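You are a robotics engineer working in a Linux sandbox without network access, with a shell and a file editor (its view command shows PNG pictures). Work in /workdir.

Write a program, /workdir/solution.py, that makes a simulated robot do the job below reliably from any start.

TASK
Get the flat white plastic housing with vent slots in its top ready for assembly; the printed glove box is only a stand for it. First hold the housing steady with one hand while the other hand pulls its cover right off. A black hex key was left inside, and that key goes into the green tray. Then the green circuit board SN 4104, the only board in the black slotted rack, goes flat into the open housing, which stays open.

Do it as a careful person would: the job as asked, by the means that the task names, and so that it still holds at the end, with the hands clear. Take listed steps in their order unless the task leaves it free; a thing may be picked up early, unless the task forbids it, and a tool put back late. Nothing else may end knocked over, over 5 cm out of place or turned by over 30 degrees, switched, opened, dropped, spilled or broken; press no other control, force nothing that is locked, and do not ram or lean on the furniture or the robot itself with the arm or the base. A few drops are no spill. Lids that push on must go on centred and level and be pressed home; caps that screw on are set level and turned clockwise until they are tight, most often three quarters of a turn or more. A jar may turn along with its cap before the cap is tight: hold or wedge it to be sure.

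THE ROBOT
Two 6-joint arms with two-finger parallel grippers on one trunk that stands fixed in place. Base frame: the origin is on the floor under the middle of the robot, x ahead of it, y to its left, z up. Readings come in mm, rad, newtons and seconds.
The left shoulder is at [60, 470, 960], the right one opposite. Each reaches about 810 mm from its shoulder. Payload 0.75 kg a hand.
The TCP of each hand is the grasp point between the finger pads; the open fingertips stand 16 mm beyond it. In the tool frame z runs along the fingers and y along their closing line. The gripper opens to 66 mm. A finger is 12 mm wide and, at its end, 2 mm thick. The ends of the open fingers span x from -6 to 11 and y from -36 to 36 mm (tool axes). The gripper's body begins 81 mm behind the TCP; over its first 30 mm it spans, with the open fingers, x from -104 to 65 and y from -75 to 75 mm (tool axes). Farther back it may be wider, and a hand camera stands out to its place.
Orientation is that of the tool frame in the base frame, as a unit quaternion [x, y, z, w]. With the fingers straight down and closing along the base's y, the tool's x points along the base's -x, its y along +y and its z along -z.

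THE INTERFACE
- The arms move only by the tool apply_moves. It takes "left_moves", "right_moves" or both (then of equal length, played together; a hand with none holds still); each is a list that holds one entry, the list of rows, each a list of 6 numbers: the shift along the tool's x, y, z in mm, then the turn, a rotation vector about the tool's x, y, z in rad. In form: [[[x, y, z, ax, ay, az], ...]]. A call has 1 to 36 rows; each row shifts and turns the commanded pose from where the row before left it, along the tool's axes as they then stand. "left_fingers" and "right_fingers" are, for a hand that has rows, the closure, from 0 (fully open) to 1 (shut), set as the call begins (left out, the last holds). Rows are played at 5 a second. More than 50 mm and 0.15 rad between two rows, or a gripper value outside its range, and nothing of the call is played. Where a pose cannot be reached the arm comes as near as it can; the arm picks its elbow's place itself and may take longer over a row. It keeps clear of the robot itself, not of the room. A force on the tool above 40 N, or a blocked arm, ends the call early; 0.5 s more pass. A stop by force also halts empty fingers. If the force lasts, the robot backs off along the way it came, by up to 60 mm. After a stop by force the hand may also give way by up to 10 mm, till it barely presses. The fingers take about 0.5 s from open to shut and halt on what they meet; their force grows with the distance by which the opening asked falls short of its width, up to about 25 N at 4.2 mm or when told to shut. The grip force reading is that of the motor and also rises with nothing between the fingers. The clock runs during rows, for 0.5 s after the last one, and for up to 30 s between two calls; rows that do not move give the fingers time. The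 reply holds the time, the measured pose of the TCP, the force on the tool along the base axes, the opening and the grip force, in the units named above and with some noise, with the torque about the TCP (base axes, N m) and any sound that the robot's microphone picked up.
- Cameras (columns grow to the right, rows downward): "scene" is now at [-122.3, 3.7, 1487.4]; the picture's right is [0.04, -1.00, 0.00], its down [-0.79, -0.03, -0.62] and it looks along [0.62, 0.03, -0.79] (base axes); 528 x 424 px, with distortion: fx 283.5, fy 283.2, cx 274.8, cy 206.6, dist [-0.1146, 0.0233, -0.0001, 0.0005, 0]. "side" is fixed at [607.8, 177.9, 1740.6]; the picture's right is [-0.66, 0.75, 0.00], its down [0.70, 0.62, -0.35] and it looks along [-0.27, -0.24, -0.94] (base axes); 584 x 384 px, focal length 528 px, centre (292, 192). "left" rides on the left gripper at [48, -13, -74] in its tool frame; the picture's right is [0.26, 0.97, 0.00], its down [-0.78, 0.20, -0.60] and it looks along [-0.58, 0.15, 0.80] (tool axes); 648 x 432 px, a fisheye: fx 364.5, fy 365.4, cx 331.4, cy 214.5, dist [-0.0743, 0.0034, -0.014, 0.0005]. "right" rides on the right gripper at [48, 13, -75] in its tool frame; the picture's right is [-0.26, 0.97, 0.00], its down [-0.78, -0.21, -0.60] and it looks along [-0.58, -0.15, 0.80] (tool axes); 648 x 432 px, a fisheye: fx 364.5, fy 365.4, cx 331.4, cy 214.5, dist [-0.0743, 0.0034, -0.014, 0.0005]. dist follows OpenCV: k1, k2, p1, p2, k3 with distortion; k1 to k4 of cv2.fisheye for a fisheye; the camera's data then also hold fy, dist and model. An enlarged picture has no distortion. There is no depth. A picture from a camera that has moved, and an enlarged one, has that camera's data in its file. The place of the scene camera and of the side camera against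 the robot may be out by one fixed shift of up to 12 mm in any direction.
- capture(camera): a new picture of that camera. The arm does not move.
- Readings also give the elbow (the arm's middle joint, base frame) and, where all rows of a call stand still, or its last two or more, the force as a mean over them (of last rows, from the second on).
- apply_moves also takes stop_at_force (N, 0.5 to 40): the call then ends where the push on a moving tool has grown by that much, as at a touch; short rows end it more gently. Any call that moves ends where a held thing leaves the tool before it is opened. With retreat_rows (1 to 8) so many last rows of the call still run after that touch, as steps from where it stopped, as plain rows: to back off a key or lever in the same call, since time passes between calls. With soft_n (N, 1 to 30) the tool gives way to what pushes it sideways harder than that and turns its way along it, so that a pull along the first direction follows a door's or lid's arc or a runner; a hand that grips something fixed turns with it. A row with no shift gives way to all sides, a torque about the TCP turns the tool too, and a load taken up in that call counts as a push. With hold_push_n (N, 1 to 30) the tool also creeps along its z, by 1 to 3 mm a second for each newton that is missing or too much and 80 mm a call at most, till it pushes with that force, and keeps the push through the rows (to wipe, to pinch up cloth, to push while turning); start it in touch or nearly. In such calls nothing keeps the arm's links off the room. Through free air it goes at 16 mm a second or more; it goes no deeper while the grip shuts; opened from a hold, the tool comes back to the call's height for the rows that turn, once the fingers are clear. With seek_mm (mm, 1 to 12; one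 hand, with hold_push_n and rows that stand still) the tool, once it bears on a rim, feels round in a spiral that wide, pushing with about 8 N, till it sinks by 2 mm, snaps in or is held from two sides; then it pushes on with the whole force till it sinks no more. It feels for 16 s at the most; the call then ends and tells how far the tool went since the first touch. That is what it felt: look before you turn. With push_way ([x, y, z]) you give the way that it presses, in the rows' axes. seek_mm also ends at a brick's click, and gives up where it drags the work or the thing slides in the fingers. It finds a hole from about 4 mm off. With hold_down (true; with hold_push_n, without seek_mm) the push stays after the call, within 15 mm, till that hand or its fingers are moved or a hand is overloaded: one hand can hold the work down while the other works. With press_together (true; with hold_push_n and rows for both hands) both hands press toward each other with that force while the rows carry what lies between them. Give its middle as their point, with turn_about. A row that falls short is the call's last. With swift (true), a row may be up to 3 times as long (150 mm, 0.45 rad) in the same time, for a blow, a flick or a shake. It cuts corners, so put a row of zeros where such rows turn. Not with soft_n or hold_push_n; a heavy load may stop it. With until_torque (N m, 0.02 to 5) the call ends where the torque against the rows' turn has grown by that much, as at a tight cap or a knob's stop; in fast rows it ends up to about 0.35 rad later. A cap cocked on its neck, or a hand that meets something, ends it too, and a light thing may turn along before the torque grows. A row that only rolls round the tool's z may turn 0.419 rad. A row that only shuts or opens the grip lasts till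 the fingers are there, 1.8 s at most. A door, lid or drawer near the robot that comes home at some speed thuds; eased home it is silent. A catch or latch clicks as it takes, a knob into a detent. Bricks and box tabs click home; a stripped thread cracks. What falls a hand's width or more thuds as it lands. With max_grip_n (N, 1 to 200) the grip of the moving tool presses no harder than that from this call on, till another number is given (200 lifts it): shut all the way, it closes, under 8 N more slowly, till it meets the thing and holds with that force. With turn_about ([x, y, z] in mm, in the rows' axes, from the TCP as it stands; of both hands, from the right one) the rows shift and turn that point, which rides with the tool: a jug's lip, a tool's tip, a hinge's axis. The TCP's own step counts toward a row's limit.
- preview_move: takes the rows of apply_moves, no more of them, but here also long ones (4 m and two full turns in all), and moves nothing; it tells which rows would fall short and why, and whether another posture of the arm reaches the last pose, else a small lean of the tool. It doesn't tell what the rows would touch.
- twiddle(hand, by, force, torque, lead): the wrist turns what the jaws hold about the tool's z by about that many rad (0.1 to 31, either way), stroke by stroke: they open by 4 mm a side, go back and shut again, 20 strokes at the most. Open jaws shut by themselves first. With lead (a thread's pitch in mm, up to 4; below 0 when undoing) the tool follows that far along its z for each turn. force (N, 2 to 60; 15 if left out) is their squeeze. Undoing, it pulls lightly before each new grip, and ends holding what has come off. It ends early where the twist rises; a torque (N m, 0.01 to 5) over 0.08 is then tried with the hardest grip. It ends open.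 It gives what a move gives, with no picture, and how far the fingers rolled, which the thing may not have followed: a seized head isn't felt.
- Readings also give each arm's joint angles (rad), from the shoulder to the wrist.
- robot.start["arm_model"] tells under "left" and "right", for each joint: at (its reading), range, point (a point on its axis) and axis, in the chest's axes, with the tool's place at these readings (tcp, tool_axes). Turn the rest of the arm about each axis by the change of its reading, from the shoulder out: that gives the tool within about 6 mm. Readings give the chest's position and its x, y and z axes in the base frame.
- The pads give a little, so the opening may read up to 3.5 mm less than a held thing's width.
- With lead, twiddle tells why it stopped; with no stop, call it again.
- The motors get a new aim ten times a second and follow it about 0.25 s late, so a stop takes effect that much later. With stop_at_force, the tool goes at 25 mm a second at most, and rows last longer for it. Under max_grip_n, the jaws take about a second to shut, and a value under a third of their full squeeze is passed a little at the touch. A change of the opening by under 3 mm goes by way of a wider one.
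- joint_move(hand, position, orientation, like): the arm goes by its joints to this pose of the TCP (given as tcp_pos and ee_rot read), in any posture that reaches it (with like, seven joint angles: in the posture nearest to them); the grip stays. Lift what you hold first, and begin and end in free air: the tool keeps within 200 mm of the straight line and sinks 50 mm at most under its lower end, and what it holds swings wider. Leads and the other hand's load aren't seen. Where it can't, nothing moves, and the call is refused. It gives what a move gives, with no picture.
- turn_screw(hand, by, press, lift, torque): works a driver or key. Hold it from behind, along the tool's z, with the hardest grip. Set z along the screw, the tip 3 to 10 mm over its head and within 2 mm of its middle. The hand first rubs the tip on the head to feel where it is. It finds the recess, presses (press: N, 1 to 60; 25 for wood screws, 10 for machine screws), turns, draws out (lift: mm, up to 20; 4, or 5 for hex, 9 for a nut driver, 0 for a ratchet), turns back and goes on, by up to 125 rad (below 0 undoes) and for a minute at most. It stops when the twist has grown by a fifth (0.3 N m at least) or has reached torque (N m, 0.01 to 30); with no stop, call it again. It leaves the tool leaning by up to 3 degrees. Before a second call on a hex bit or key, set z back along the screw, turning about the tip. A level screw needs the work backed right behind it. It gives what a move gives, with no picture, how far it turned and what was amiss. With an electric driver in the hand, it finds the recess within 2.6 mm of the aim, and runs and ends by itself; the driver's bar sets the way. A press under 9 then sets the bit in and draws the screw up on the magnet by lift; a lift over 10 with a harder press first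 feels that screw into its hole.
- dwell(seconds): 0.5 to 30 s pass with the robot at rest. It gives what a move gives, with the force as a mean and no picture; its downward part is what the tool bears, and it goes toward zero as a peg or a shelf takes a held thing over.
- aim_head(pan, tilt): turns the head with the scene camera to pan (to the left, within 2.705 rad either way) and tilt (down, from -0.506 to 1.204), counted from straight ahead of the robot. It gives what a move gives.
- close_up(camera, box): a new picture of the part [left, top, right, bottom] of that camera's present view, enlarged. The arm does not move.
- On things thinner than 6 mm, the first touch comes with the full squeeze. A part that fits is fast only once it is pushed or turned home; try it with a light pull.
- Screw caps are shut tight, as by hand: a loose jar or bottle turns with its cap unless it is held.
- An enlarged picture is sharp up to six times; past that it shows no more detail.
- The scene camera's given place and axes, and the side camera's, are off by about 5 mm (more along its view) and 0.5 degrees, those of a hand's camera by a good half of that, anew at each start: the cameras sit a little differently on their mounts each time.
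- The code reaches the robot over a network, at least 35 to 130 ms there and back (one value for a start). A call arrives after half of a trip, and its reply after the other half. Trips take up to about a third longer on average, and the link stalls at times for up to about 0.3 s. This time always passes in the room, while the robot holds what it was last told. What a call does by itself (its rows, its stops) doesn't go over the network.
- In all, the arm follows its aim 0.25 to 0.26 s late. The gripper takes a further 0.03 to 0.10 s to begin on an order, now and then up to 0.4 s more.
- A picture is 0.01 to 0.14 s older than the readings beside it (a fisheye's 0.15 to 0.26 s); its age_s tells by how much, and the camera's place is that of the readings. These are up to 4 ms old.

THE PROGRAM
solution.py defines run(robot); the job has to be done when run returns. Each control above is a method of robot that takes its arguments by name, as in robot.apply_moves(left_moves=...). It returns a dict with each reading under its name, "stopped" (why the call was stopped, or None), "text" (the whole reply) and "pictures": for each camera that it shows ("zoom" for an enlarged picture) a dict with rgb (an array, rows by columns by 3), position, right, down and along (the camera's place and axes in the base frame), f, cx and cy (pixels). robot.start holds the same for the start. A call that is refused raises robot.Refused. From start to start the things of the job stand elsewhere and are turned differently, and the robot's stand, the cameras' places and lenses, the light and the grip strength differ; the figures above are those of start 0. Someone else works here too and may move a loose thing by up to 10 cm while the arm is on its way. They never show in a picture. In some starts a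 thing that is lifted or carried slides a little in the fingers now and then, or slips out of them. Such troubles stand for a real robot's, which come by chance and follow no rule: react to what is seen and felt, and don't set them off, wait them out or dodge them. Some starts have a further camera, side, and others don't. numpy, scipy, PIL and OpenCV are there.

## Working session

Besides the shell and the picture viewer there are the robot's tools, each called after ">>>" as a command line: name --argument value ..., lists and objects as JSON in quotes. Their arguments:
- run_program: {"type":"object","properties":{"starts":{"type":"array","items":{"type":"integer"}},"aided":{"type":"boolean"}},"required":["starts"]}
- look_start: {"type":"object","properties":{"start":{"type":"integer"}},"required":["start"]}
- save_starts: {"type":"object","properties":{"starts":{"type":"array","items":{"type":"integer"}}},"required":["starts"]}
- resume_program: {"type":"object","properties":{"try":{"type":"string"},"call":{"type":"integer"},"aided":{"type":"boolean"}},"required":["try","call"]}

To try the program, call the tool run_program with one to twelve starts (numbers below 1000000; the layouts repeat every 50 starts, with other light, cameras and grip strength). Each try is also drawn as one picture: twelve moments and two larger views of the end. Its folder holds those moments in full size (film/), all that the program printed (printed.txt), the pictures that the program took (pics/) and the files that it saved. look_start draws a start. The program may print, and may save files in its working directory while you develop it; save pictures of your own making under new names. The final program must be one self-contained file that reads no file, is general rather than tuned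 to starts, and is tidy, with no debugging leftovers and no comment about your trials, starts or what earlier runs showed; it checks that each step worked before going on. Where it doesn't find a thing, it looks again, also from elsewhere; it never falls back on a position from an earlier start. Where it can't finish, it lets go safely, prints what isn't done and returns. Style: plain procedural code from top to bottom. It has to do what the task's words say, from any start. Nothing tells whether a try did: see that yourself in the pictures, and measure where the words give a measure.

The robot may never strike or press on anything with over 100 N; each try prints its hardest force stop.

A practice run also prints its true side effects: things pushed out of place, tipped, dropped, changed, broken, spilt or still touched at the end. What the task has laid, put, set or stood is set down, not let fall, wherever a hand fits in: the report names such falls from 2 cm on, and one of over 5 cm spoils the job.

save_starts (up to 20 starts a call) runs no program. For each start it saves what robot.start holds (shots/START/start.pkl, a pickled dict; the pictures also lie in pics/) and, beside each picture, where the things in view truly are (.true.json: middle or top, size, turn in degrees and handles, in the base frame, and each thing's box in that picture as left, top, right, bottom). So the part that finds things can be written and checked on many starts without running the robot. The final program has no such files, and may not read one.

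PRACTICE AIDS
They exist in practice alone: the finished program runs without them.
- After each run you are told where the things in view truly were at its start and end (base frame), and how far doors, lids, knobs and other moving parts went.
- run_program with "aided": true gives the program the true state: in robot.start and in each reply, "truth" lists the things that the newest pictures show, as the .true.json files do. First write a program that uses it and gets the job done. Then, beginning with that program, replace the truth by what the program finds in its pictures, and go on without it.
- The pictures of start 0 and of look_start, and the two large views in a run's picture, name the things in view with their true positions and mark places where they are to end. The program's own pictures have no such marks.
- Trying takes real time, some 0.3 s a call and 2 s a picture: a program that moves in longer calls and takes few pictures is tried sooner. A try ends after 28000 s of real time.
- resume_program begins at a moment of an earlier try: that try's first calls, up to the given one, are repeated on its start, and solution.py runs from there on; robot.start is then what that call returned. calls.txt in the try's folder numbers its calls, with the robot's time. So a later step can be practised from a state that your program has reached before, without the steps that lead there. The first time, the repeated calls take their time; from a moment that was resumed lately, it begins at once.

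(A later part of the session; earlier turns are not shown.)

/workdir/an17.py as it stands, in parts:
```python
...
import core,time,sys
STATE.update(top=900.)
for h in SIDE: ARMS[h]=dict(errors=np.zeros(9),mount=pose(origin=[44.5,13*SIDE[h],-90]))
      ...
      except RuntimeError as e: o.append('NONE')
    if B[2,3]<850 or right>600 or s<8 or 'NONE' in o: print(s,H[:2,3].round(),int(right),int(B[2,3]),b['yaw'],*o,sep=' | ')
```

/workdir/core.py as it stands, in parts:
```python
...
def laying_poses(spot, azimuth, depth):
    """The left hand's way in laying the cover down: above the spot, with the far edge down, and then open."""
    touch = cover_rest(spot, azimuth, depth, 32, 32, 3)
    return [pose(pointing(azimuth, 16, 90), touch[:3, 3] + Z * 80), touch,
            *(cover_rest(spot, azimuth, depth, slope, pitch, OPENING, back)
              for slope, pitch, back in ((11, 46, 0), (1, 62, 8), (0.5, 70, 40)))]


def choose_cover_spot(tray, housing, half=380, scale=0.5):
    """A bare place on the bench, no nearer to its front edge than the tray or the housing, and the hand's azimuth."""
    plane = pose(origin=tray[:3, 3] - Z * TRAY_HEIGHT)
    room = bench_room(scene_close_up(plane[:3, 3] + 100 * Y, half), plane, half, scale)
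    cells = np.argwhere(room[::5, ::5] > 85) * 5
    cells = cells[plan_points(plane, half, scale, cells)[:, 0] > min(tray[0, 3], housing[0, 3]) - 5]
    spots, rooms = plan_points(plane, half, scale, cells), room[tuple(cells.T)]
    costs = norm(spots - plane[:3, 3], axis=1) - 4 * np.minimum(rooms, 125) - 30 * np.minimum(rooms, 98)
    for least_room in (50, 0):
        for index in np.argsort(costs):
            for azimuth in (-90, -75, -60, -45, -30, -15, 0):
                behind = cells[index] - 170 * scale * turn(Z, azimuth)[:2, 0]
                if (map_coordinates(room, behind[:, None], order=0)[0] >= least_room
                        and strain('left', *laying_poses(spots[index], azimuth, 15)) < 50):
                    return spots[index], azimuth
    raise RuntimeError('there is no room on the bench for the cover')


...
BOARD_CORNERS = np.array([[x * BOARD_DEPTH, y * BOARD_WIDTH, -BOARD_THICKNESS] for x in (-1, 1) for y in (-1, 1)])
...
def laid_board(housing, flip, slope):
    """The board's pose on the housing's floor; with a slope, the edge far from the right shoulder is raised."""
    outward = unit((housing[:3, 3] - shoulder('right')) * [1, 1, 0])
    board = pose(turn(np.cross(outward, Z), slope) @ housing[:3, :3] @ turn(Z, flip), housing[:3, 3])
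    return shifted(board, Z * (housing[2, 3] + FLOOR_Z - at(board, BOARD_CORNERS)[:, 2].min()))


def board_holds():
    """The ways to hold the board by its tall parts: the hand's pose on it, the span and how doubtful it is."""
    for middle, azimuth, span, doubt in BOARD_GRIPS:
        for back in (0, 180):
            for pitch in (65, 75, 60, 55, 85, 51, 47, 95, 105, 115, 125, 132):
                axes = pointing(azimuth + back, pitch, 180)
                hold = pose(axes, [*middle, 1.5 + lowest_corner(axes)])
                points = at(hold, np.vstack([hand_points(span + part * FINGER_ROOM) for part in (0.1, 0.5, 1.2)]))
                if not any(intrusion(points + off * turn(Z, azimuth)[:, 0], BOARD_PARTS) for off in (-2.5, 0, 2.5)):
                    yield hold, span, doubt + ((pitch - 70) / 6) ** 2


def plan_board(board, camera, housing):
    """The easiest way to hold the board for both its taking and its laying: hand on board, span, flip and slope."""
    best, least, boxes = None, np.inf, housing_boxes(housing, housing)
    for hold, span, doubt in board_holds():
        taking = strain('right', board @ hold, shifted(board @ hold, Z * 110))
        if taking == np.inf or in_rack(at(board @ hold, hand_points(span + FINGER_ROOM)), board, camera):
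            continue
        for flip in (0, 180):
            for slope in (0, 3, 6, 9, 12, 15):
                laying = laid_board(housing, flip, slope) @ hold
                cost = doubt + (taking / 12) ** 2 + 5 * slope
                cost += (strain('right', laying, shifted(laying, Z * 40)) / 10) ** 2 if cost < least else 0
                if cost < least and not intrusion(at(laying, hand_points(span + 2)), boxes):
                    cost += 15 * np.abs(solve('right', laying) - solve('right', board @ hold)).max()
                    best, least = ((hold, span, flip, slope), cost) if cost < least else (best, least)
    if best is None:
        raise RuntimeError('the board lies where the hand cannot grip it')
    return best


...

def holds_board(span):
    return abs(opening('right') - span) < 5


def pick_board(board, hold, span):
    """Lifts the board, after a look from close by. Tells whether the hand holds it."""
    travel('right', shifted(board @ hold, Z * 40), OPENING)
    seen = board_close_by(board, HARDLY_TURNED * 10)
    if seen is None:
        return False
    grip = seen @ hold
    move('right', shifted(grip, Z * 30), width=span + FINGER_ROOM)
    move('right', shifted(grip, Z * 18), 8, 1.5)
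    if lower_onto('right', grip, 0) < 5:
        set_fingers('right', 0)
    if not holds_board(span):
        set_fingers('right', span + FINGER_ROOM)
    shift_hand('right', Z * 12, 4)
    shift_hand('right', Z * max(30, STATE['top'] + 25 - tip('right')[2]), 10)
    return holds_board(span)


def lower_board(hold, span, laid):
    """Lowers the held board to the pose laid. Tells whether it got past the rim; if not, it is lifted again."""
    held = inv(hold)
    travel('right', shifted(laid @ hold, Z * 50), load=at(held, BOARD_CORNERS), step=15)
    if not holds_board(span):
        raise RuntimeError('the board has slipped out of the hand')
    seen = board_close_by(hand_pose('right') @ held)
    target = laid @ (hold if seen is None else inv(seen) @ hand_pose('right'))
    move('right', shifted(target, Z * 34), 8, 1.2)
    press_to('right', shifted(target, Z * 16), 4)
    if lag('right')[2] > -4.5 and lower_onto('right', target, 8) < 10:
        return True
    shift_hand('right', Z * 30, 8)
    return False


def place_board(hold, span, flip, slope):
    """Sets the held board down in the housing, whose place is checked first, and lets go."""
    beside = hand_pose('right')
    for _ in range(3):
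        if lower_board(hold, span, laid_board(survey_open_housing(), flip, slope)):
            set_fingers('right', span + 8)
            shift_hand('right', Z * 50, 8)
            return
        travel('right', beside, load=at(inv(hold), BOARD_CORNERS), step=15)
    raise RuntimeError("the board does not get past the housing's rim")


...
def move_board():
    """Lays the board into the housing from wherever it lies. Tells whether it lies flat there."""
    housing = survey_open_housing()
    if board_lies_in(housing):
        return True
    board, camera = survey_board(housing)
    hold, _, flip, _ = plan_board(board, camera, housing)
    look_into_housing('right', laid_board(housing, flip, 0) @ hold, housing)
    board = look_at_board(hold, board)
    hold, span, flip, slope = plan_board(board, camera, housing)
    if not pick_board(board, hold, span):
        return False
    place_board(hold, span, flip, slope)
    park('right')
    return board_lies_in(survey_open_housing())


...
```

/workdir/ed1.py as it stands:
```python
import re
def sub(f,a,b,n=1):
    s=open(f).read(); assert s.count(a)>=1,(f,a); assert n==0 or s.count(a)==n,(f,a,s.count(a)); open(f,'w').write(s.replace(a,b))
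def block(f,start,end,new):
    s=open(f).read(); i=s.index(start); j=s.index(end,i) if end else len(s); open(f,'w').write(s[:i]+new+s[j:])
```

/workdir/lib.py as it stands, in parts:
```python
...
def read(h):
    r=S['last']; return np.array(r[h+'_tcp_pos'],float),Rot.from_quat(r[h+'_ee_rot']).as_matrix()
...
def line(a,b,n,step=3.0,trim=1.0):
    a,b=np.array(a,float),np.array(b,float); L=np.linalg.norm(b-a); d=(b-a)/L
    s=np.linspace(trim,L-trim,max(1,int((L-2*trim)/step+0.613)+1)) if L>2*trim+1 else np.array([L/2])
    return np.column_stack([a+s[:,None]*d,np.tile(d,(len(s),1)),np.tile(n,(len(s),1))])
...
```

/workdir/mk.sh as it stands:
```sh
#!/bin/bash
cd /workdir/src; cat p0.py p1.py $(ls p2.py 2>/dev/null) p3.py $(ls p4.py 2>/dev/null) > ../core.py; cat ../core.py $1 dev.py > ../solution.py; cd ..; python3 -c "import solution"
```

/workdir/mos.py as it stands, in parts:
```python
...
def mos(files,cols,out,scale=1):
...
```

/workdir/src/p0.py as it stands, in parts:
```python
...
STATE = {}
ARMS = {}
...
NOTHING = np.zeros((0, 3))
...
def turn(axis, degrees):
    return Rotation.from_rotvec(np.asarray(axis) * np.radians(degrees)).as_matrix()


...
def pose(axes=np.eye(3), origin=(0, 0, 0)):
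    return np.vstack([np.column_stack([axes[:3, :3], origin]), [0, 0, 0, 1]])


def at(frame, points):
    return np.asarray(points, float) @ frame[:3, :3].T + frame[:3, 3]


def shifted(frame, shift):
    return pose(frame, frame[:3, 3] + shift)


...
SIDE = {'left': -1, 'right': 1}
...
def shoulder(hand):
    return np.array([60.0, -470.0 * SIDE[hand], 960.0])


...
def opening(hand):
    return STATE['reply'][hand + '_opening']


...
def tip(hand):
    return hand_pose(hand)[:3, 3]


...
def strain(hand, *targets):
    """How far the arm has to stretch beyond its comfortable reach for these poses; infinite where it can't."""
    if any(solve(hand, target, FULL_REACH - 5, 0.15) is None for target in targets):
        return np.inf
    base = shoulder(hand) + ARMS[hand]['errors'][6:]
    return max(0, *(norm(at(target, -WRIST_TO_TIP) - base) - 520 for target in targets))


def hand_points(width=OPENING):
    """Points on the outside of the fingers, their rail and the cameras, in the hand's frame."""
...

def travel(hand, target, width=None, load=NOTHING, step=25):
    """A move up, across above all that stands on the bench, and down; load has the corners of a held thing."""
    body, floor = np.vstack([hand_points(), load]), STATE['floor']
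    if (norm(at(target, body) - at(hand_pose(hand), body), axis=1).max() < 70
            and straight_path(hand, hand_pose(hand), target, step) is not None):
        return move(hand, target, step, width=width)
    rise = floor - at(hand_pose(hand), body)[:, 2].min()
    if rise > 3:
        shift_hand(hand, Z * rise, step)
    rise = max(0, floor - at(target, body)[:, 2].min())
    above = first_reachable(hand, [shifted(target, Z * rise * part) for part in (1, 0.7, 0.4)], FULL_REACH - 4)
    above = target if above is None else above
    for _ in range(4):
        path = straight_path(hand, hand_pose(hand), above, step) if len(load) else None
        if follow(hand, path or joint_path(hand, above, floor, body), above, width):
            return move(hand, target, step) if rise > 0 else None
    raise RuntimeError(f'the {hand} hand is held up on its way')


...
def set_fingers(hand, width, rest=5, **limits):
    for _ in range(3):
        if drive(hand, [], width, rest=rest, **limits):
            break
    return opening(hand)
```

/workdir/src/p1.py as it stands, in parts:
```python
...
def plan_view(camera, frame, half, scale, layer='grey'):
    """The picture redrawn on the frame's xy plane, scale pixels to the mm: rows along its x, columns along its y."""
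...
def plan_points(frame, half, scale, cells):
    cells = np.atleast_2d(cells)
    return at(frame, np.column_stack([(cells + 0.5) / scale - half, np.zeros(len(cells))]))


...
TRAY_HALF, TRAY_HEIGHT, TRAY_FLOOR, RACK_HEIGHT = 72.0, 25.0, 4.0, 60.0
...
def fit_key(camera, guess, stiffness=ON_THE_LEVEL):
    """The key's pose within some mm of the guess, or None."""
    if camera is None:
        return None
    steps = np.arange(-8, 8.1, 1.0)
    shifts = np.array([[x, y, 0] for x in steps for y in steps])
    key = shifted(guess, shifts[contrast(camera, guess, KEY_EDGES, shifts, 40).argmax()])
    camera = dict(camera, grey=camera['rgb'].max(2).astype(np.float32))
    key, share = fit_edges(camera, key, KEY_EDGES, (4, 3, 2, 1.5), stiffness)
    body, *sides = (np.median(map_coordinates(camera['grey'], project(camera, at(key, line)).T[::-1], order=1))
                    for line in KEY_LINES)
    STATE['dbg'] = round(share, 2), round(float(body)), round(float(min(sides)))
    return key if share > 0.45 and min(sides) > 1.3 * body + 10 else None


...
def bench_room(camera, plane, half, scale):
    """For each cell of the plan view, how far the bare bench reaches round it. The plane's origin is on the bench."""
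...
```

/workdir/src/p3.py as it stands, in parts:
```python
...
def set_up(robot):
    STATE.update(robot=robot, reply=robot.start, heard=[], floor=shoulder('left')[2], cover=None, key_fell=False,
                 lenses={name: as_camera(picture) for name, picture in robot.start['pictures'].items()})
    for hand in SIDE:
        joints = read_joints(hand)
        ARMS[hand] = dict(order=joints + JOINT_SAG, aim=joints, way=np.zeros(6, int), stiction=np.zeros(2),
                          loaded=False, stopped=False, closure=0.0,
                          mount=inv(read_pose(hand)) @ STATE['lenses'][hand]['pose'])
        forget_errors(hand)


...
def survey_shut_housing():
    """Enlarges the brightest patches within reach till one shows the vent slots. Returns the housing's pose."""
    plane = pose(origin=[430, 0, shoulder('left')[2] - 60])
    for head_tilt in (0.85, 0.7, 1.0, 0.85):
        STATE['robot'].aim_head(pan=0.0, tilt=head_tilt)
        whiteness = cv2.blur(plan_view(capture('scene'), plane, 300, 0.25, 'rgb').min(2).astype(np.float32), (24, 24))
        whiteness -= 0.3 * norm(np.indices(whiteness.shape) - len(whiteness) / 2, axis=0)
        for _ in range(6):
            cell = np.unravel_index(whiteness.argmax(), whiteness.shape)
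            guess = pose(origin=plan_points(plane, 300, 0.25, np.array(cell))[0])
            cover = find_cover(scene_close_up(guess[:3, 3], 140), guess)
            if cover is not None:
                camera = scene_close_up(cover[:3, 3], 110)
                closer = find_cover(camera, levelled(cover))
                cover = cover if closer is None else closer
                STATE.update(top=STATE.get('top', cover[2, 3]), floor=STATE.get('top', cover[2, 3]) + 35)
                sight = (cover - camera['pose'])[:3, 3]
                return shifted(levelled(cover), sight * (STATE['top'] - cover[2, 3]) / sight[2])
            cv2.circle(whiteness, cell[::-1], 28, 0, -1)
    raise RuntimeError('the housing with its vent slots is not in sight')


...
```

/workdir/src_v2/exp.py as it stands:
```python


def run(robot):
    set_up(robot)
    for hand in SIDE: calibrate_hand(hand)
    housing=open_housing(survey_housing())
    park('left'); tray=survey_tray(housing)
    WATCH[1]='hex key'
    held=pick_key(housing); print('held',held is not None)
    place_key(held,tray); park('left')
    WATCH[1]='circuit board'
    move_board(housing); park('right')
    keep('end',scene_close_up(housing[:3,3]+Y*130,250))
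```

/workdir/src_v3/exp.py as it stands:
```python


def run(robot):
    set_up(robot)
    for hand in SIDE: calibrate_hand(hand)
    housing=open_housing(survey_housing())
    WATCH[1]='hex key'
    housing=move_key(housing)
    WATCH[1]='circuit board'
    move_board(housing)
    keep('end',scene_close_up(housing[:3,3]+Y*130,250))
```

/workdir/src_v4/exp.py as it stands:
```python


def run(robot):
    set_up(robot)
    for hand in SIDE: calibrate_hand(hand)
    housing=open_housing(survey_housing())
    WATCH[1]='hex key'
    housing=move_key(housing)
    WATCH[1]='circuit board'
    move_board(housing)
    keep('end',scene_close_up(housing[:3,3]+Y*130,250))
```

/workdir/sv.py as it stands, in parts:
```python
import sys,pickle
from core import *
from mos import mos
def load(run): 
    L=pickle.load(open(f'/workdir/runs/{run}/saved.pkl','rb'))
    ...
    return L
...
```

```bash
cd /workdir; cat > ed2.py <<'E'
from ed1 import *
p0,p1,p3,p4=[f'src/p{i}.py' for i in (0,1,3,4)]
sub(p0,'''def travel(hand, target, width=None, load=NOTHING, step=25):
    """A move up, across above all that stands on the bench, and down; load has the corners of a held thing."""
    body, floor = np.vstack([hand_points(), load]), STATE['floor']
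''','''def travel(hand, target, width=None, load=NOTHING, step=25, headroom=35):
    """A move up, across with headroom over the housing, and down; load has the corners of a held thing."""
    body, floor = np.vstack([hand_points(), load]), STATE['top'] + headroom
''')
sub(p3,"heard=[], floor=shoulder('left')[2], cover=None, key_fell=False,","heard=[], top=shoulder('left')[2] - 35, home=None, cover=None,\n                 key_fell=False, failed_spans=[],")
sub(p3,"STATE.update(top=STATE.get('top', cover[2, 3]), floor=STATE.get('top', cover[2, 3]) + 35)","if STATE['home'] is None:\n                    STATE['top'] = cover[2, 3]")
print(open(p3).read().count("'top'"))
sub(p4,"""    board = pose(turn(np.cross(outward, Z), slope) @ housing[:3, :3] @ turn(Z, flip), housing[:3, 3])
""","""    middle = housing[:3, 3] - outward * (1.5 + norm(BOARD_CORNERS[0]) * (1 - np.cos(np.radians(slope))))
    board = pose(turn(np.cross(outward, Z), slope) @ housing[:3, :3] @ turn(Z, flip), middle)
""")
sub(p4,"(0, 3, 6, 9, 12, 15)","(0, 3, 6, 9, 12, 15, 18)")
sub(p4,"doubt + ((pitch - 70) / 6) ** 2","doubt + ((pitch - 70) / 6) ** 2 + 25 * STATE['failed_spans'].count(span)")
sub(p4,"""def holds_board(span):
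    return abs(opening('right') - span) < 5""","""def holds_board(span):
    return 12 < opening('right') < span + 4""")
sub(p4,"STATE['top'] + 25 - tip('right')[2]","STATE['top'] + 16 - tip('right')[2]")
sub(p4,"travel('right', shifted(laid @ hold, Z * 50), load=at(held, BOARD_CORNERS), step=15)","travel('right', shifted(laid @ hold, Z * 40), load=at(held, BOARD_CORNERS), step=15, headroom=9)")
sub(p4,"set_fingers('right', span + 8)","set_fingers('right', opening('right') + 9)")
sub(p4,"""    if not pick_board(board, hold, span):
""","""    if not pick_board(board, hold, span):
        STATE['failed_spans'].append(span)
""")
E
python3 ed2.py; grep -n "'home'\|'top'\] =\|top=" src/*.py | cut -c1-150
```

```text
2
src/dev.py:37:    SAVED.append(dict(tag=tag,cam={a:b for a,b in camera.items() if a!='grey'},truth=dict(TRUTH),hands={h:hand_pose(h) for h in ARMS},er
src/p3.py:6:    STATE.update(robot=robot, reply=robot.start, heard=[], top=shoulder('left')[2] - 35, home=None, cover=None,
src/p3.py:61:                if STATE['home'] is None:
src/p3.py:62:                    STATE['top'] = cover[2, 3]
src/p4.py:124:            STATE.setdefault('home', home)
src/p4.py:232:    home = STATE['home'][:3, 3]
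src/p4.py:371:    stand = housing_boxes(housing, tray, CLEARANCE) + housing_boxes(STATE['home'], tray, CLEARANCE)[1:]
```

```bash
cd /workdir; cat > ed2.py <<'E'
from ed1 import *
p0,p1,p3,p4=[f'src/p{i}.py' for i in (0,1,3,4)]
sub(p3,"home=None, cover=None,","surveyed=False, cover=None,")
sub(p3,"if STATE['home'] is None:\n                    STATE['top'] = cover[2, 3]","if not STATE['surveyed']:\n                    STATE.update(top=cover[2, 3], surveyed=True)")
E
python3 ed2.py; ./mk.sh exp.py; sed -i "s/STATE.update(top=900.)/STATE.update(top=900.,failed_spans=[])/; s/^print(\[(s,round.*//; s/if B\[2,3\]<850 or right>600 or s<8/if B[2,3]<850 or right>690/" an17.py; python3 an17.py 0
cat > an28.py <<'E'
from sv import *
import glob,core
ims=[]
for d in sorted(glob.glob('runs/029*')+glob.glob('runs/03*')):
    L=load(d[5:]); i=[i for i,e in enumerate(L) if e['tag']=='bench_room']
    if not i: continue
    e=L[i[0]]; plane,half,scale=e['args']
    for h in SIDE: ARMS[h]=dict(errors=e['errors'][h])
    core.scene_close_up=lambda *a:e['cam']
    T=e['truth']; H=pose(origin=T['board housing']['centre'])
    spot,az=choose_cover_spot(shifted(plane,Z*TRAY_HEIGHT),H)
    room=bench_room(e['cam'],*e['args']); v=plan_view(e['cam'],*e['args'],'rgb'); v[room>0,0]=255
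    c=((spot-plane[:3,3])[:2]+half)*scale
    box=(np.array([[-64,-71],[64,-71],[64,71],[-64,71]])@turn(Z,az+90)[:2,:2].T*scale+c)[:,::-1].astype(np.int32)
    cv2.polylines(v,[box],True,(0,0,255),2); cv2.line(v,tuple(c[::-1].astype(int)),tuple((c-170*scale*turn(Z,az)[:2,0])[::-1].astype(int)),(0,0,255),2)
    ims.append(v[::-1,::-1].copy()); print(d[5:],spot.round(),az,end='; ')
mos(ims,6,'a.png',0.55)
E
python3 an28.py
```

```text
1 | [490. 113.] | 724 | 861 | -90.0 | A p47 f0 s9 0/58 j0.6 | A p47 f0 s12 0/57 j0.6
6 | [440. 120.] | 701 | 861 | -90.0 | A p47 f0 s3 0/44 j0.7 | A p47 f0 s3 0/52 j0.7
7 | [354.  50.] | 597 | 807 | 2.0 | R30 p85u f180 s0 0/59 j1.2 | R30 p85u f180 s3 0/55 j1.2
12 | [521. 100.] | 733 | 861 | -90.0 | A p47 f0 s12 9/64 j0.5 | A p51 f0 s18 14/60 j0.4
13 | [390. 139.] | 692 | 861 | -90.0 | A p47 f0 s3 0/27 j0.7 | A p47 f0 s3 0/35 j0.8
14 | [340. -74.] | 484 | 801 | 54.0 | A p65 f180 s0 0/0 j0.6 | R30 p75 f180 s0 0/0 j0.6
15 | [490.  74.] | 693 | 861 | -90.0 | A p47 f0 s0 0/56 j0.6 | A p47 f0 s0 0/64 j0.7
18 | [367. 100.] | 647 | 801 | 64.0 | A p55 f180 s0 0/0 j0.4 | A p55 f180 s0 0/0 j0.4
25 | [374.  50.] | 607 | 801 | 179.0 | R30 p65 f180 s3 0/22 j3.3 | R30 p65 f180 s3 0/29 j3.3
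26 | [490.  95.] | 710 | 807 | 1.0 | C p55 f0 s12 0/61 j3.2 | C p55 f0 s15 0/60 j3.2
29 | [390. 134.] | 688 | 801 | -92.0 | A p47 f0 s3 0/23 j1.0 | A p47 f0 s3 0/31 j1.1
31 | [440.  10.] | 612 | 807 | 0.0 | R30 p85 f180 s3 0/53 j1.3 | R30 p85 f180 s6 0/50 j1.3
32 | [378.  50.] | 609 | 807 | 0.0 | C p47 f0 s0 0/36 j2.4 | C p47 f0 s0 0/43 j2.5
44 | [373.  50.] | 606 | 807 | 0.0 | C p47 f0 s0 0/34 j2.4 | C p47 f0 s0 0/42 j2.5
45 | [449. 100.] | 690 | 861 | -90.0 | A p47 f0 s0 0/44 j0.7 | A p47 f0 s0 0/52 j0.7
48 | [356. 100.] | 642 | 801 | -98.0 | A p55 f0 s0 0/29 j0.7 | A p55 f0 s0 0/36 j0.8
029_start0 [468. 437. 806.] -90; 030_start12 [516. 570. 811.] -75; 030_start26 [502. 656. 820.] -60; 030_start81 [431. 509. 811.] -90; 031_start12 [517. 570. 810.] -75; 031_start14 [337. 466. 814.] -90; 031_start25 [424. 595. 822.] -90; 031_start26 [502. 657. 820.] -60; 032_start51 [470. 643. 812.] -75; 032_start68 [446. 634. 807.] -75; 032_start72 [447. 641. 809.] -75; 032_start79 [394. 646. 808.] -75; 032_start82 [451. 490. 814.] -60; 032_start87 [401. 520. 811.] -60; 032_start94 [413. 476. 810.] -90; 032_start98 [440. 559. 807.] -60; 
```

View /workdir/a.png

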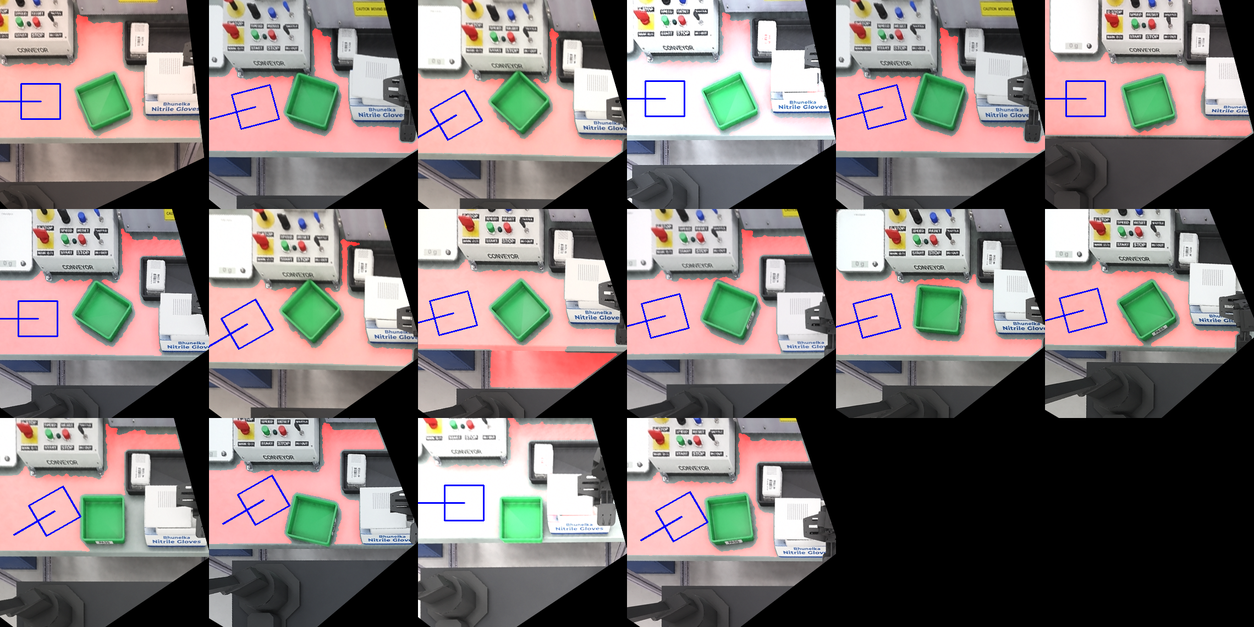

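```bash
cd /workdir; cat > ed2.py <<'E'
from ed1 import *
p0,p1,p3,p4=[f'src/p{i}.py' for i in (0,1,3,4)]
sub(p4,"costs = norm(spots - plane[:3, 3], axis=1) - 4 *","costs = np.abs(norm(spots - plane[:3, 3], axis=1) - 235) - 4 *")
E
python3 ed2.py; ./mk.sh exp.py; python3 an28.py; cat > an29.py <<'E'
from sv import *
import glob
for d in sorted(glob.glob('runs/029*')+glob.glob('runs/03*')):
    L=load(d[5:]); o=[]
    for e in L:
        if e['tag']=='fit_key' and e['seen'] is not None:
            r=fit_key(e['cam'],*e['args']); o.append(('' if r is not None else 'NO')+str(STATE.pop('dbg')).replace(' ',''))
    print(d[5:],*o[:6])
E
python3 an29.py
```

```text
029_start0 [478. 437. 806.] -90; 030_start12 [516. 590. 811.] -75; 030_start26 [502. 656. 820.] -60; 030_start81 [431. 509. 811.] -90; 031_start12 [517. 590. 810.] -75; 031_start14 [337. 466. 814.] -90; 031_start25 [424. 595. 822.] -90; 031_start26 [502. 657. 820.] -60; 032_start51 [470. 643. 812.] -75; 032_start68 [446. 634. 807.] -75; 032_start72 [437. 641. 809.] -75; 032_start79 [394. 646. 808.] -75; 032_start82 [451. 490. 814.] -60; 032_start87 [401. 520. 811.] -60; 032_start94 [423. 486. 810.] -90; 032_start98 [440. 559. 807.] -60; 029_start0 (0.88,82,162) (0.89,72,185) (1.0,81,181)
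030_start12 (0.95,95,237) (0.9,61,223) (0.95,88,174) (0.9,54,169) (1.0,83,183)
030_start26 (0.94,72,203) (0.89,55,210) (0.98,63,156)
030_start81 (0.92,87,229) (0.9,55,210) (0.98,78,175)
031_start12 (0.94,100,196) (0.68,59,137) (0.95,87,231) (0.76,82,228) (0.93,83,182)
031_start14 (0.95,76,205) (0.93,61,207) (0.95,90,179)
031_start25 (0.92,89,218) (0.9,57,238) (0.93,74,161)
031_start26 (0.94,74,216) (0.9,56,212) (0.98,68,165)
032_start51 (0.9,73,202) (0.9,57,224) (1.0,85,175)
032_start68 (0.94,101,224) (0.9,73,214) (0.99,84,200)
032_start72 (0.9,78,207) (0.9,43,193) (1.0,68,151)
032_start79 (0.9,55,188) (0.9,39,187) (0.51,68,126) (0.53,74,136) (0.5,77,139) (0.51,69,128)
032_start82 (0.9,75,208) (0.9,36,165) (1.0,81,172)
032_start87 (0.95,84,214) (0.9,49,209) (0.95,83,171)
032_start94 (0.92,81,207) (0.9,47,206) NO(0.81,41,0) NO(0.76,36,0) NO(0.8,35,0)
032_start98 (0.95,66,196) (0.9,46,194) (0.99,77,171)
```

```bash
cd /workdir; cat > ed2.py <<'E'
from ed1 import *
p0,p1,p3,p4=[f'src/p{i}.py' for i in (0,1,3,4)]
sub(p1,"share > 0.45 and min","share > 0.55 and min")
block(p4,"    cells = np.argwhere(room[::5, ::5] > 85)","    raise RuntimeError('there is no room",'''    front = (min(tray[0, 3], housing[0, 3]) - 5 - plane[0, 3] + half) * scale
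    cells = np.argwhere(room[::5, ::5] > 85) * 5
    cells = cells[cells[:, 0] > front]
    spots, rooms = plan_points(plane, half, scale, cells), room[tuple(cells.T)]
    costs = np.abs(norm(spots - plane[:3, 3], axis=1) - 235) - 4 * np.minimum(rooms, 125) - 30 * np.minimum(rooms, 98)
    for least_room in (50, 0):
        for index in np.argsort(costs):
            for azimuth in (-90, -75, -60, -45, -30, -15, 0):
                behind = cells[index] - 170 * scale * turn(Z, azimuth)[:2, 0]
                free = behind[0] < front or map_coordinates(room, behind[:, None], order=0)[0] >= least_room
                if free and strain('left', *laying_poses(spots[index], azimuth, 15)) < 50:
                    return spots[index], azimuth
''')
E
python3 ed2.py; ./mk.sh exp.py; python3 an28.py
```

```text
029_start0 [478. 437. 806.] -75; 030_start12 [516. 590. 811.] -75; 030_start26 [502. 656. 820.] -60; 030_start81 [431. 509. 811.] -75; 031_start12 [517. 590. 810.] -75; 031_start14 [337. 466. 814.] -75; 031_start25 [424. 595. 822.] -60; 031_start26 [502. 657. 820.] -60; 032_start51 [470. 643. 812.] -75; 032_start68 [446. 634. 807.] -45; 032_start72 [437. 641. 809.] -75; 032_start79 [394. 646. 808.] -75; 032_start82 [441. 540. 814.] -60; 032_start87 [371. 570. 811.] -60; 032_start94 [413. 516. 810.] -60; 032_start98 [430. 609. 807.] -60; 
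```

>>> run_program --starts '[51,94,79,98,12,42,7,25]' --aided true

```text
start 51: the program ran to its end; ended at 352 s after 208 calls; force stops 0; side effects: none; picture: runs/033_start51/film.png
truly, at the start (base frame, mm): board housing middle [490.0, 113.0, 880.0], turned -90.0 degrees; green pass tray top [462.0, 392.0, 804.0], turned -137.0 degrees; circuit board middle [508.0, -157.0, 868.0], turned -90.0 degrees; near housing well top [490.0, 113.0, 870.0], turned -90.0 degrees; housing cover middle [490.0, 113.0, 897.0], turned -90.0 degrees; box of nitrile gloves middle [490.0, 113.0, 833.0], turned -90.0 degrees; board rack middle [490.0, -157.0, 830.0], turned -90.0 degrees; pass tray middle [462.0, 392.0, 812.0], turned -137.0 degrees; belt direction switch middle [678.0, 350.0, 886.0], turned to -25.0 degrees (shut -25.0, open 25.0)
truly, at the end (base frame, mm): board housing middle [475.0, 83.0, 880.0], turned -88.0 degrees; hex key middle [464.0, 391.0, 806.0], turned -91.0 degrees; green pass tray top [463.0, 391.0, 804.0], turned -137.0 degrees; circuit board middle [475.0, 82.0, 878.0], turned -89.0 degrees; near housing well top [475.0, 83.0, 870.0], turned -88.0 degrees; housing cover middle [463.0, 665.0, 803.0], turned -74.0 degrees; pass tray middle [463.0, 391.0, 812.0], turned -137.0 degrees
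truly, parts that move: belt direction switch turns from -25 (shut) to 25 (open) degrees: -25 at the start, -25 to -25 on the way, -25 at the end; belt stop button slides from 0 (shut) to 4 (open) mm: -0 at the start, -0 to -0 on the way, -0 at the end; shuttle switch turns from -25 (shut) to 25 (open) degrees: -25 at the start, -25 to -25 on the way, -25 at the end; belt start button slides from 0 (shut) to 4 (open) mm: -0 at the start, -0 to -0 on the way, -0 at the end; reset button slides from 0 (shut) to 4 (open) mm: -0 at the start, -0 to -0 on the way, -0 at the end; belt speed dial turns from 0 (shut) to 180 (open) degrees: 90 at the start, 90 to 90 on the way, 90 at the end; main switch turns from 0 (shut) to 90 (open) degrees: 90 at the start, 90 to 90 on the way, 90 at the end; emergency stop button slides from 0 (shut) to 8 (open) mm: 0 at the start, 0 to 0 on the way, 0 at the end
Done: the cover is off, the key is in the tray and the board lies in the housing.

start 94: the program ran to its end; ended at 463 s after 259 calls; force stops 4, the hardest at 50 N; side effects: none; picture: runs/033_start94/film.png
truly, at the start (base frame, mm): board housing middle [373.0, 50.0, 880.0], turned -90.0 degrees; green pass tray top [355.0, 256.0, 804.0], turned 90.0 degrees; circuit board middle [352.0, -218.0, 814.0], turned 0.0 degrees; near housing well top [373.0, 50.0, 870.0], turned -90.0 degrees; housing cover middle [373.0, 50.0, 897.0], turned -90.0 degrees; box of nitrile gloves middle [373.0, 50.0, 833.0], turned -90.0 degrees; board rack middle [373.0, -220.0, 830.0], turned -90.0 degrees; pass tray middle [355.0, 256.0, 812.0], turned 90.0 degrees; radio module middle [565.0, 175.0, 819.0], turned -2.0 degrees; parts tray middle [565.0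, 80.0, 811.0], turned -90.0 degrees; belt direction switch middle [628.0, 350.0, 886.0], turned to -25.0 degrees (shut -25.0, open 25.0); firmware button middle [635.0, -345.0, 833.0], slid to -0.0 (shut 0.0, open 4.0)
truly, at the end (base frame, mm): board housing middle [370.0, 47.0, 880.0], turned -89.0 degrees; hex key middle [358.0, 255.0, 806.0], turned -89.0 degrees; green pass tray top [356.0, 255.0, 804.0], turned 90.0 degrees; circuit board middle [369.0, 44.0, 878.0], turned 91.0 degrees; near housing well top [370.0, 47.0, 870.0], turned -89.0 degrees; housing cover middle [414.0, 513.0, 803.0], turned -62.0 degrees
truly, parts that move: belt direction switch turns from -25 (shut) to 25 (open) degrees: -25 at the start, -25 to -25 on the way, -25 at the end; firmware button slides from 0 (shut) to 4 (open) mm: -0 at the start, -0 to -0 on the way, -0 at the end; belt stop button slides from 0 (shut) to 4 (open) mm: -0 at the start, -0 to -0 on the way, -0 at the end; shuttle switch turns from -25 (shut) to 25 (open) degrees: -25 at the start, -25 to -25 on the way, -25 at the end; belt start button slides from 0 (shut) to 4 (open) mm: -0 at the start, -0 to -0 on the way, -0 at the end; reset button slides from 0 (shut) to 4 (open) mm: -0 at the start, -0 to -0 on the way, -0 at the end; belt speed dial turns from 0 (shut) to 180 (open) degrees: 90 at the start, 90 to 90 on the way, 90 at the end; main switch turns from 0 (shut) to 90 (open) degrees: 90 at the start, 90 to 90 on the way, 90 at the end
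Trouble: the right hand is held up on its way.
Done: the cover is off, the key is in the tray and the board lies in the housing.

start 79: the program ran to its end; ended at 333 s after 186 calls; force stops 0; side effects: none; picture: runs/033_start79/film.png
truly, at the start (base frame, mm): board housing middle [390.0, 134.0, 880.0], turned -90.0 degrees; green pass tray top [369.0, 404.0, 804.0], turned -58.0 degrees; circuit board middle [439.0, -274.0, 808.0], turned -93.0 degrees; near housing well top [390.0, 134.0, 870.0], turned -90.0 degrees; board rack middle [390.0, -136.0, 830.0], turned -90.0 degrees; housing cover middle [390.0, 134.0, 897.0], turned -90.0 degrees; pass tray middle [369.0, 404.0, 812.0], turned -58.0 degrees; belt direction switch middle [578.0, 350.0, 886.0], turned to -25.0 degrees (shut -25.0, open 25.0); box of nitrile gloves middle [390.0, 134.0, 833.0], turned -90.0 degrees; belt stop button middle [590.0, 410.0, 868.0], slid to -0.0 (shut 0.0, open 4.0); radio module middle [582.0, 259.0, 819.0], turned -2.0 degrees; belt start button middle [590.0, 465.0, 868.0], slid to -0.0 (shut 0.0, open 4.0); shuttle switch middle [653.0, 350.0, 886.0], turned to -25.0 degrees (shut -25.0, open 25.0); parts tray middle [582.0, 164.0, 811.0], turned -90.0 degrees; reset button middle [662.0, 410.0, 868.0], slid to -0.0 (shut 0.0, open 4.0); belt speed dial middle [662.0, 465.0, 872.0], turned to 90.0 degrees (shut 0.0, open 180.0)
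truly, at the end (base frame, mm): board housing middle [374.0, 99.0, 880.0], turned -90.0 degrees; hex key middle [368.0, 406.0, 806.0], turned -90.0 degrees; green pass tray top [370.0, 403.0, 804.0], turned -57.0 degrees; circuit board middle [371.0, 96.0, 878.0], turned -90.0 degrees; near housing well top [374.0, 99.0, 870.0], turned -90.0 degrees; housing cover middle [380.0, 670.0, 803.0], turned -74.0 degrees; pass tray middle [370.0, 403.0, 812.0], turned -57.0 degrees
truly, parts that move: belt direction switch turns from -25 (shut) to 25 (open) degrees: -25 at the start, -25 to -25 on the way, -25 at the end; belt stop button slides from 0 (shut) to 4 (open) mm: -0 at the start, -0 to -0 on the way, -0 at the end; belt start button slides from 0 (shut) to 4 (open) mm: -0 at the start, -0 to -0 on the way, -0 at the end; shuttle switch turns from -25 (shut) to 25 (open) degrees: -25 at the start, -25 to -25 on the way, -25 at the end; reset button slides from 0 (shut) to 4 (open) mm: -0 at the start, -0 to -0 on the way, -0 at the end; belt speed dial turns from 0 (shut) to 180 (open) degrees: 90 at the start, 90 to 90 on the way, 90 at the end; firmware button slides from 0 (shut) to 4 (open) mm: -0 at the start, -0 to -0 on the way, -0 at the end; main switch turns from 0 (shut) to 90 (open) degrees: 90 at the start, 90 to 90 on the way, 90 at the end
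Done: the cover is off, the key is in the tray and the board lies in the housing.

start 98: the program ran to its end; ended at 342 s after 194 calls; force stops 0; side effects: none; picture: runs/033_start98/film.png
truly, at the start (base frame, mm): board housing middle [356.0, 100.0, 880.0], turned -90.0 degrees; green pass tray top [421.0, 375.0, 804.0], turned -83.0 degrees; circuit board middle [516.0, -194.0, 808.0], turned -98.0 degrees; near housing well top [356.0, 100.0, 870.0], turned -90.0 degrees; housing cover middle [356.0, 100.0, 897.0], turned -90.0 degrees; board rack middle [356.0, -170.0, 830.0], turned -90.0 degrees; box of nitrile gloves middle [356.0, 100.0, 833.0], turned -90.0 degrees; pass tray middle [421.0, 375.0, 812.0], turned -83.0 degrees; radio module middle [548.0, 225.0, 819.0], turned -2.0 degrees; parts tray middle [548.0, 130.0, 811.0], turned -90.0 degrees; belt direction switch middle [628.0, 400.0, 886.0], turned to -25.0 degrees (shut -25.0, open 25.0); belt stop button middle [640.0, 460.0, 868.0], slid to -0.0 (shut 0.0, open 4.0); shuttle switch middle [703.0, 400.0, 886.0], turned to -25.0 degrees (shut -25.0, open 25.0)
truly, at the end (base frame, mm): board housing middle [349.0, 91.0, 880.0], turned -89.0 degrees; hex key middle [421.0, 376.0, 806.0], turned -89.0 degrees; green pass tray top [422.0, 375.0, 804.0], turned -83.0 degrees; circuit board middle [346.0, 86.0, 878.0], turned -89.0 degrees; near housing well top [349.0, 91.0, 870.0], turned -89.0 degrees; housing cover middle [424.0, 620.0, 803.0], turned -60.0 degrees; pass tray middle [422.0, 375.0, 812.0], turned -83.0 degrees
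truly, parts that move: belt direction switch turns from -25 (shut) to 25 (open) degrees: -25 at the start, -25 to -25 on the way, -25 at the end; belt stop button slides from 0 (shut) to 4 (open) mm: -0 at the start, -0 to -0 on the way, -0 at the end; shuttle switch turns from -25 (shut) to 25 (open) degrees: -25 at the start, -25 to -25 on the way, -25 at the end; belt start button slides from 0 (shut) to 4 (open) mm: -0 at the start, -0 to -0 on the way, -0 at the end; reset button slides from 0 (shut) to 4 (open) mm: -0 at the start, -0 to -0 on the way, -0 at the end; firmware button slides from 0 (shut) to 4 (open) mm: -0 at the start, -0 to -0 on the way, -0 at the end; main switch turns from 0 (shut) to 90 (open) degrees: 90 at the start, 90 to 90 on the way, 90 at the end; emergency stop button slides from 0 (shut) to 8 (open) mm: 0 at the start, 0 to 0 on the way, 0 at the end
Done: the cover is off, the key is in the tray and the board lies in the housing.

start 12: the program ran to its end; ended at 407 s after 223 calls; force stops 0; side effects: none; picture: runs/033_start12/film.png
truly, at the start (base frame, mm): board housing middle [521.0, 100.0, 880.0], turned -90.0 degrees; green pass tray top [518.0, 351.0, 804.0], turned 72.0 degrees; circuit board middle [539.0, -170.0, 868.0], turned -90.0 degrees; near housing well top [521.0, 100.0, 870.0], turned -90.0 degrees; housing cover middle [521.0, 100.0, 897.0], turned -90.0 degrees; board rack middle [521.0, -170.0, 830.0], turned -90.0 degrees; box of nitrile gloves middle [521.0, 100.0, 833.0], turned -90.0 degrees; pass tray middle [518.0, 351.0, 812.0], turned 72.0 degrees
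truly, at the end (base frame, mm): board housing middle [501.0, 69.0, 880.0], turned -88.0 degrees; hex key middle [518.0, 355.0, 806.0], turned -88.0 degrees; green pass tray top [518.0, 351.0, 804.0], turned 72.0 degrees; circuit board middle [521.0, -57.0, 843.0], turned -90.0 degrees; near housing well top [501.0, 69.0, 870.0], turned -88.0 degrees; housing cover middle [521.0, 579.0, 803.0], turned -75.0 degrees
truly, parts that move: belt direction switch turns from -25 (shut) to 25 (open) degrees: -25 at the start, -25 to -25 on the way, -25 at the end; shuttle switch turns from -25 (shut) to 25 (open) degrees: -25 at the start, -25 to -25 on the way, -25 at the end; belt stop button slides from 0 (shut) to 4 (open) mm: -0 at the start, -0 to -0 on the way, -0 at the end; reset button slides from 0 (shut) to 4 (open) mm: -0 at the start, -0 to -0 on the way, -0 at the end; belt start button slides from 0 (shut) to 4 (open) mm: -0 at the start, -0 to -0 on the way, -0 at the end; belt speed dial turns from 0 (shut) to 180 (open) degrees: 90 at the start, 90 to 90 on the way, 90 at the end; firmware button slides from 0 (shut) to 4 (open) mm: -0 at the start, -0 to -0 on the way, -0 at the end; main switch turns from 0 (shut) to 90 (open) degrees: 90 at the start, 90 to 90 on the way, 90 at the end
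Trouble: the board has slipped out of the hand.
Trouble: the board lies where the hand cannot grip it.
Trouble: the board lies where the hand cannot grip it.
Trouble: the board lies where the hand cannot grip it.
Trouble: the board lies where the hand cannot grip it.
Trouble: the board lies where the hand cannot grip it.
Not done: lay the board into the housing.

start 42: the program ran to its end; ended at 342 s after 192 calls; force stops 0; side effects: none; picture: runs/033_start42/film.png
truly, at the start (base frame, mm): board housing middle [440.0, -94.0, 880.0], turned -90.0 degrees; green pass tray top [380.0, 172.0, 804.0], turned 144.0 degrees; circuit board middle [459.0, -364.0, 868.0], turned -90.0 degrees; near housing well top [440.0, -94.0, 870.0], turned -90.0 degrees; pass tray middle [380.0, 172.0, 812.0], turned 144.0 degrees; housing cover middle [440.0, -94.0, 897.0], turned -90.0 degrees; board rack middle [440.0, -364.0, 830.0], turned -90.0 degrees; box of nitrile gloves middle [440.0, -94.0, 833.0], turned -90.0 degrees; firmware button middle [635.0, -395.0, 833.0], slid to -0.0 (shut 0.0, open 4.0); radio module middle [632.0, 31.0, 819.0], turned -2.0 degrees; belt direction switch middle [628.0, 300.0, 886.0], turned to -25.0 degrees (shut -25.0, open 25.0); parts tray middle [632.0, -64.0, 811.0], turned -90.0 degrees; belt stop button middle [640.0, 360.0, 868.0], slid to -0.0 (shut 0.0, open 4.0); shuttle switch middle [703.0, 300.0, 886.0], turned to -25.0 degrees (shut -25.0, open 25.0)
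truly, at the end (base frame, mm): board housing middle [421.0, -64.0, 880.0], turned -90.0 degrees; hex key middle [379.0, 169.0, 806.0], turned -102.0 degrees; green pass tray top [381.0, 170.0, 804.0], turned 144.0 degrees; circuit board middle [421.0, -63.0, 878.0], turned -89.0 degrees; near housing well top [421.0, -64.0, 870.0], turned -90.0 degrees; housing cover middle [415.0, 413.0, 803.0], turned -75.0 degrees; board rack middle [440.0, -364.0, 830.0], turned -90.0 degrees
truly, parts that move: firmware button slides from 0 (shut) to 4 (open) mm: -0 at the start, -0 to -0 on the way, -0 at the end; belt direction switch turns from -25 (shut) to 25 (open) degrees: -25 at the start, -25 to -25 on the way, -25 at the end; belt stop button slides from 0 (shut) to 4 (open) mm: -0 at the start, -0 to -0 on the way, -0 at the end; shuttle switch turns from -25 (shut) to 25 (open) degrees: -25 at the start, -25 to -25 on the way, -25 at the end; reset button slides from 0 (shut) to 4 (open) mm: -0 at the start, -0 to -0 on the way, -0 at the end; belt start button slides from 0 (shut) to 4 (open) mm: -0 at the start, -0 to -0 on the way, -0 at the end; belt speed dial turns from 0 (shut) to 180 (open) degrees: 90 at the start, 90 to 90 on the way, 90 at the end; main switch turns from 0 (shut) to 90 (open) degrees: 90 at the start, 90 to 90 on the way, 90 at the end
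Done: the cover is off, the key is in the tray and the board lies in the housing.

start 7: the program ran to its end; ended at 329 s after 192 calls; force stops 0; side effects: none; picture: runs/033_start7/film.png
truly, at the start (base frame, mm): board housing middle [354.0, 50.0, 880.0], turned -90.0 degrees; green pass tray top [391.0, 336.0, 804.0], turned 105.0 degrees; circuit board middle [383.0, -219.0, 814.0], turned 2.0 degrees; near housing well top [354.0, 50.0, 870.0], turned -90.0 degrees; housing cover middle [354.0, 50.0, 897.0], turned -90.0 degrees; board rack middle [354.0, -220.0, 830.0], turned -90.0 degrees; box of nitrile gloves middle [354.0, 50.0, 833.0], turned -90.0 degrees; parts tray middle [546.0, 80.0, 811.0], turned -90.0 degrees; pass tray middle [391.0, 336.0, 812.0], turned 105.0 degrees; radio module middle [546.0, 175.0, 819.0], turned -2.0 degrees; firmware button middle [635.0, -345.0, 833.0], slid to -0.0 (shut 0.0, open 4.0); belt direction switch middle [628.0, 350.0, 886.0], turned to -25.0 degrees (shut -25.0, open 25.0)
truly, at the end (base frame, mm): board housing middle [349.0, 45.0, 880.0], turned -89.0 degrees; hex key middle [393.0, 338.0, 806.0], turned -90.0 degrees; green pass tray top [391.0, 336.0, 804.0], turned 105.0 degrees; circuit board middle [352.0, 44.0, 878.0], turned 91.0 degrees; near housing well top [349.0, 45.0, 870.0], turned -89.0 degrees; housing cover middle [425.0, 593.0, 803.0], turned -44.0 degrees; pass tray middle [391.0, 336.0, 812.0], turned 105.0 degrees
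truly, parts that move: firmware button slides from 0 (shut) to 4 (open) mm: -0 at the start, -0 to -0 on the way, -0 at the end; belt direction switch turns from -25 (shut) to 25 (open) degrees: -25 at the start, -25 to -25 on the way, -25 at the end; belt stop button slides from 0 (shut) to 4 (open) mm: -0 at the start, -0 to -0 on the way, -0 at the end; shuttle switch turns from -25 (shut) to 25 (open) degrees: -25 at the start, -25 to -25 on the way, -25 at the end; belt start button slides from 0 (shut) to 4 (open) mm: -0 at the start, -0 to -0 on the way, -0 at the end; reset button slides from 0 (shut) to 4 (open) mm: -0 at the start, -0 to -0 on the way, -0 at the end; main switch turns from 0 (shut) to 90 (open) degrees: 90 at the start, 90 to 90 on the way, 90 at the end; emergency stop button slides from 0 (shut) to 8 (open) mm: 0 at the start, 0 to 0 on the way, 0 at the end
Done: the cover is off, the key is in the tray and the board lies in the housing.

start 25: the program ran to its end; ended at 339 s after 189 calls; force stops 0; side effects: none; picture: runs/033_start25/film.png
truly, at the start (base frame, mm): board housing middle [374.0, 50.0, 880.0], turned -90.0 degrees; green pass tray top [447.0, 363.0, 804.0], turned 147.0 degrees; circuit board middle [516.0, -239.0, 808.0], turned 179.0 degrees; near housing well top [374.0, 50.0, 870.0], turned -90.0 degrees; housing cover middle [374.0, 50.0, 897.0], turned -90.0 degrees; box of nitrile gloves middle [374.0, 50.0, 833.0], turned -90.0 degrees; pass tray middle [447.0, 363.0, 812.0], turned 147.0 degrees; radio module middle [566.0, 175.0, 819.0], turned -2.0 degrees; board rack middle [374.0, -220.0, 830.0], turned -90.0 degrees; parts tray middle [566.0, 80.0, 811.0], turned -90.0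 degrees; belt direction switch middle [628.0, 350.0, 886.0], turned to -25.0 degrees (shut -25.0, open 25.0); belt stop button middle [640.0, 410.0, 868.0], slid to -0.0 (shut 0.0, open 4.0); shuttle switch middle [703.0, 350.0, 886.0], turned to -25.0 degrees (shut -25.0, open 25.0); belt start button middle [640.0, 465.0, 868.0], slid to -0.0 (shut 0.0, open 4.0); reset button middle [712.0, 410.0, 868.0], slid to -0.0 (shut 0.0, open 4.0)
truly, at the end (base frame, mm): board housing middle [374.0, 46.0, 880.0], turned -90.0 degrees; hex key middle [451.0, 358.0, 806.0], turned -90.0 degrees; green pass tray top [448.0, 362.0, 804.0], turned 147.0 degrees; circuit board middle [371.0, 44.0, 878.0], turned 89.0 degrees; near housing well top [374.0, 46.0, 870.0], turned -90.0 degrees; housing cover middle [412.0, 615.0, 803.0], turned -61.0 degrees; pass tray middle [448.0, 362.0, 812.0], turned 147.0 degrees
truly, parts that move: belt direction switch turns from -25 (shut) to 25 (open) degrees: -25 at the start, -25 to -25 on the way, -25 at the end; belt stop button slides from 0 (shut) to 4 (open) mm: -0 at the start, -0 to -0 on the way, -0 at the end; shuttle switch turns from -25 (shut) to 25 (open) degrees: -25 at the start, -25 to -25 on the way, -25 at the end; belt start button slides from 0 (shut) to 4 (open) mm: -0 at the start, -0 to -0 on the way, -0 at the end; reset button slides from 0 (shut) to 4 (open) mm: -0 at the start, -0 to -0 on the way, -0 at the end; firmware button slides from 0 (shut) to 4 (open) mm: -0 at the start, -0 to -0 on the way, -0 at the end; main switch turns from 0 (shut) to 90 (open) degrees: 90 at the start, 90 to 90 on the way, 90 at the end; kitchen scale tare button slides from 0 (shut) to 2 (open) mm: -0 at the start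, -0 to -0 on the way, -0 at the end
Done: the cover is off, the key is in the tray and the board lies in the housing.
```

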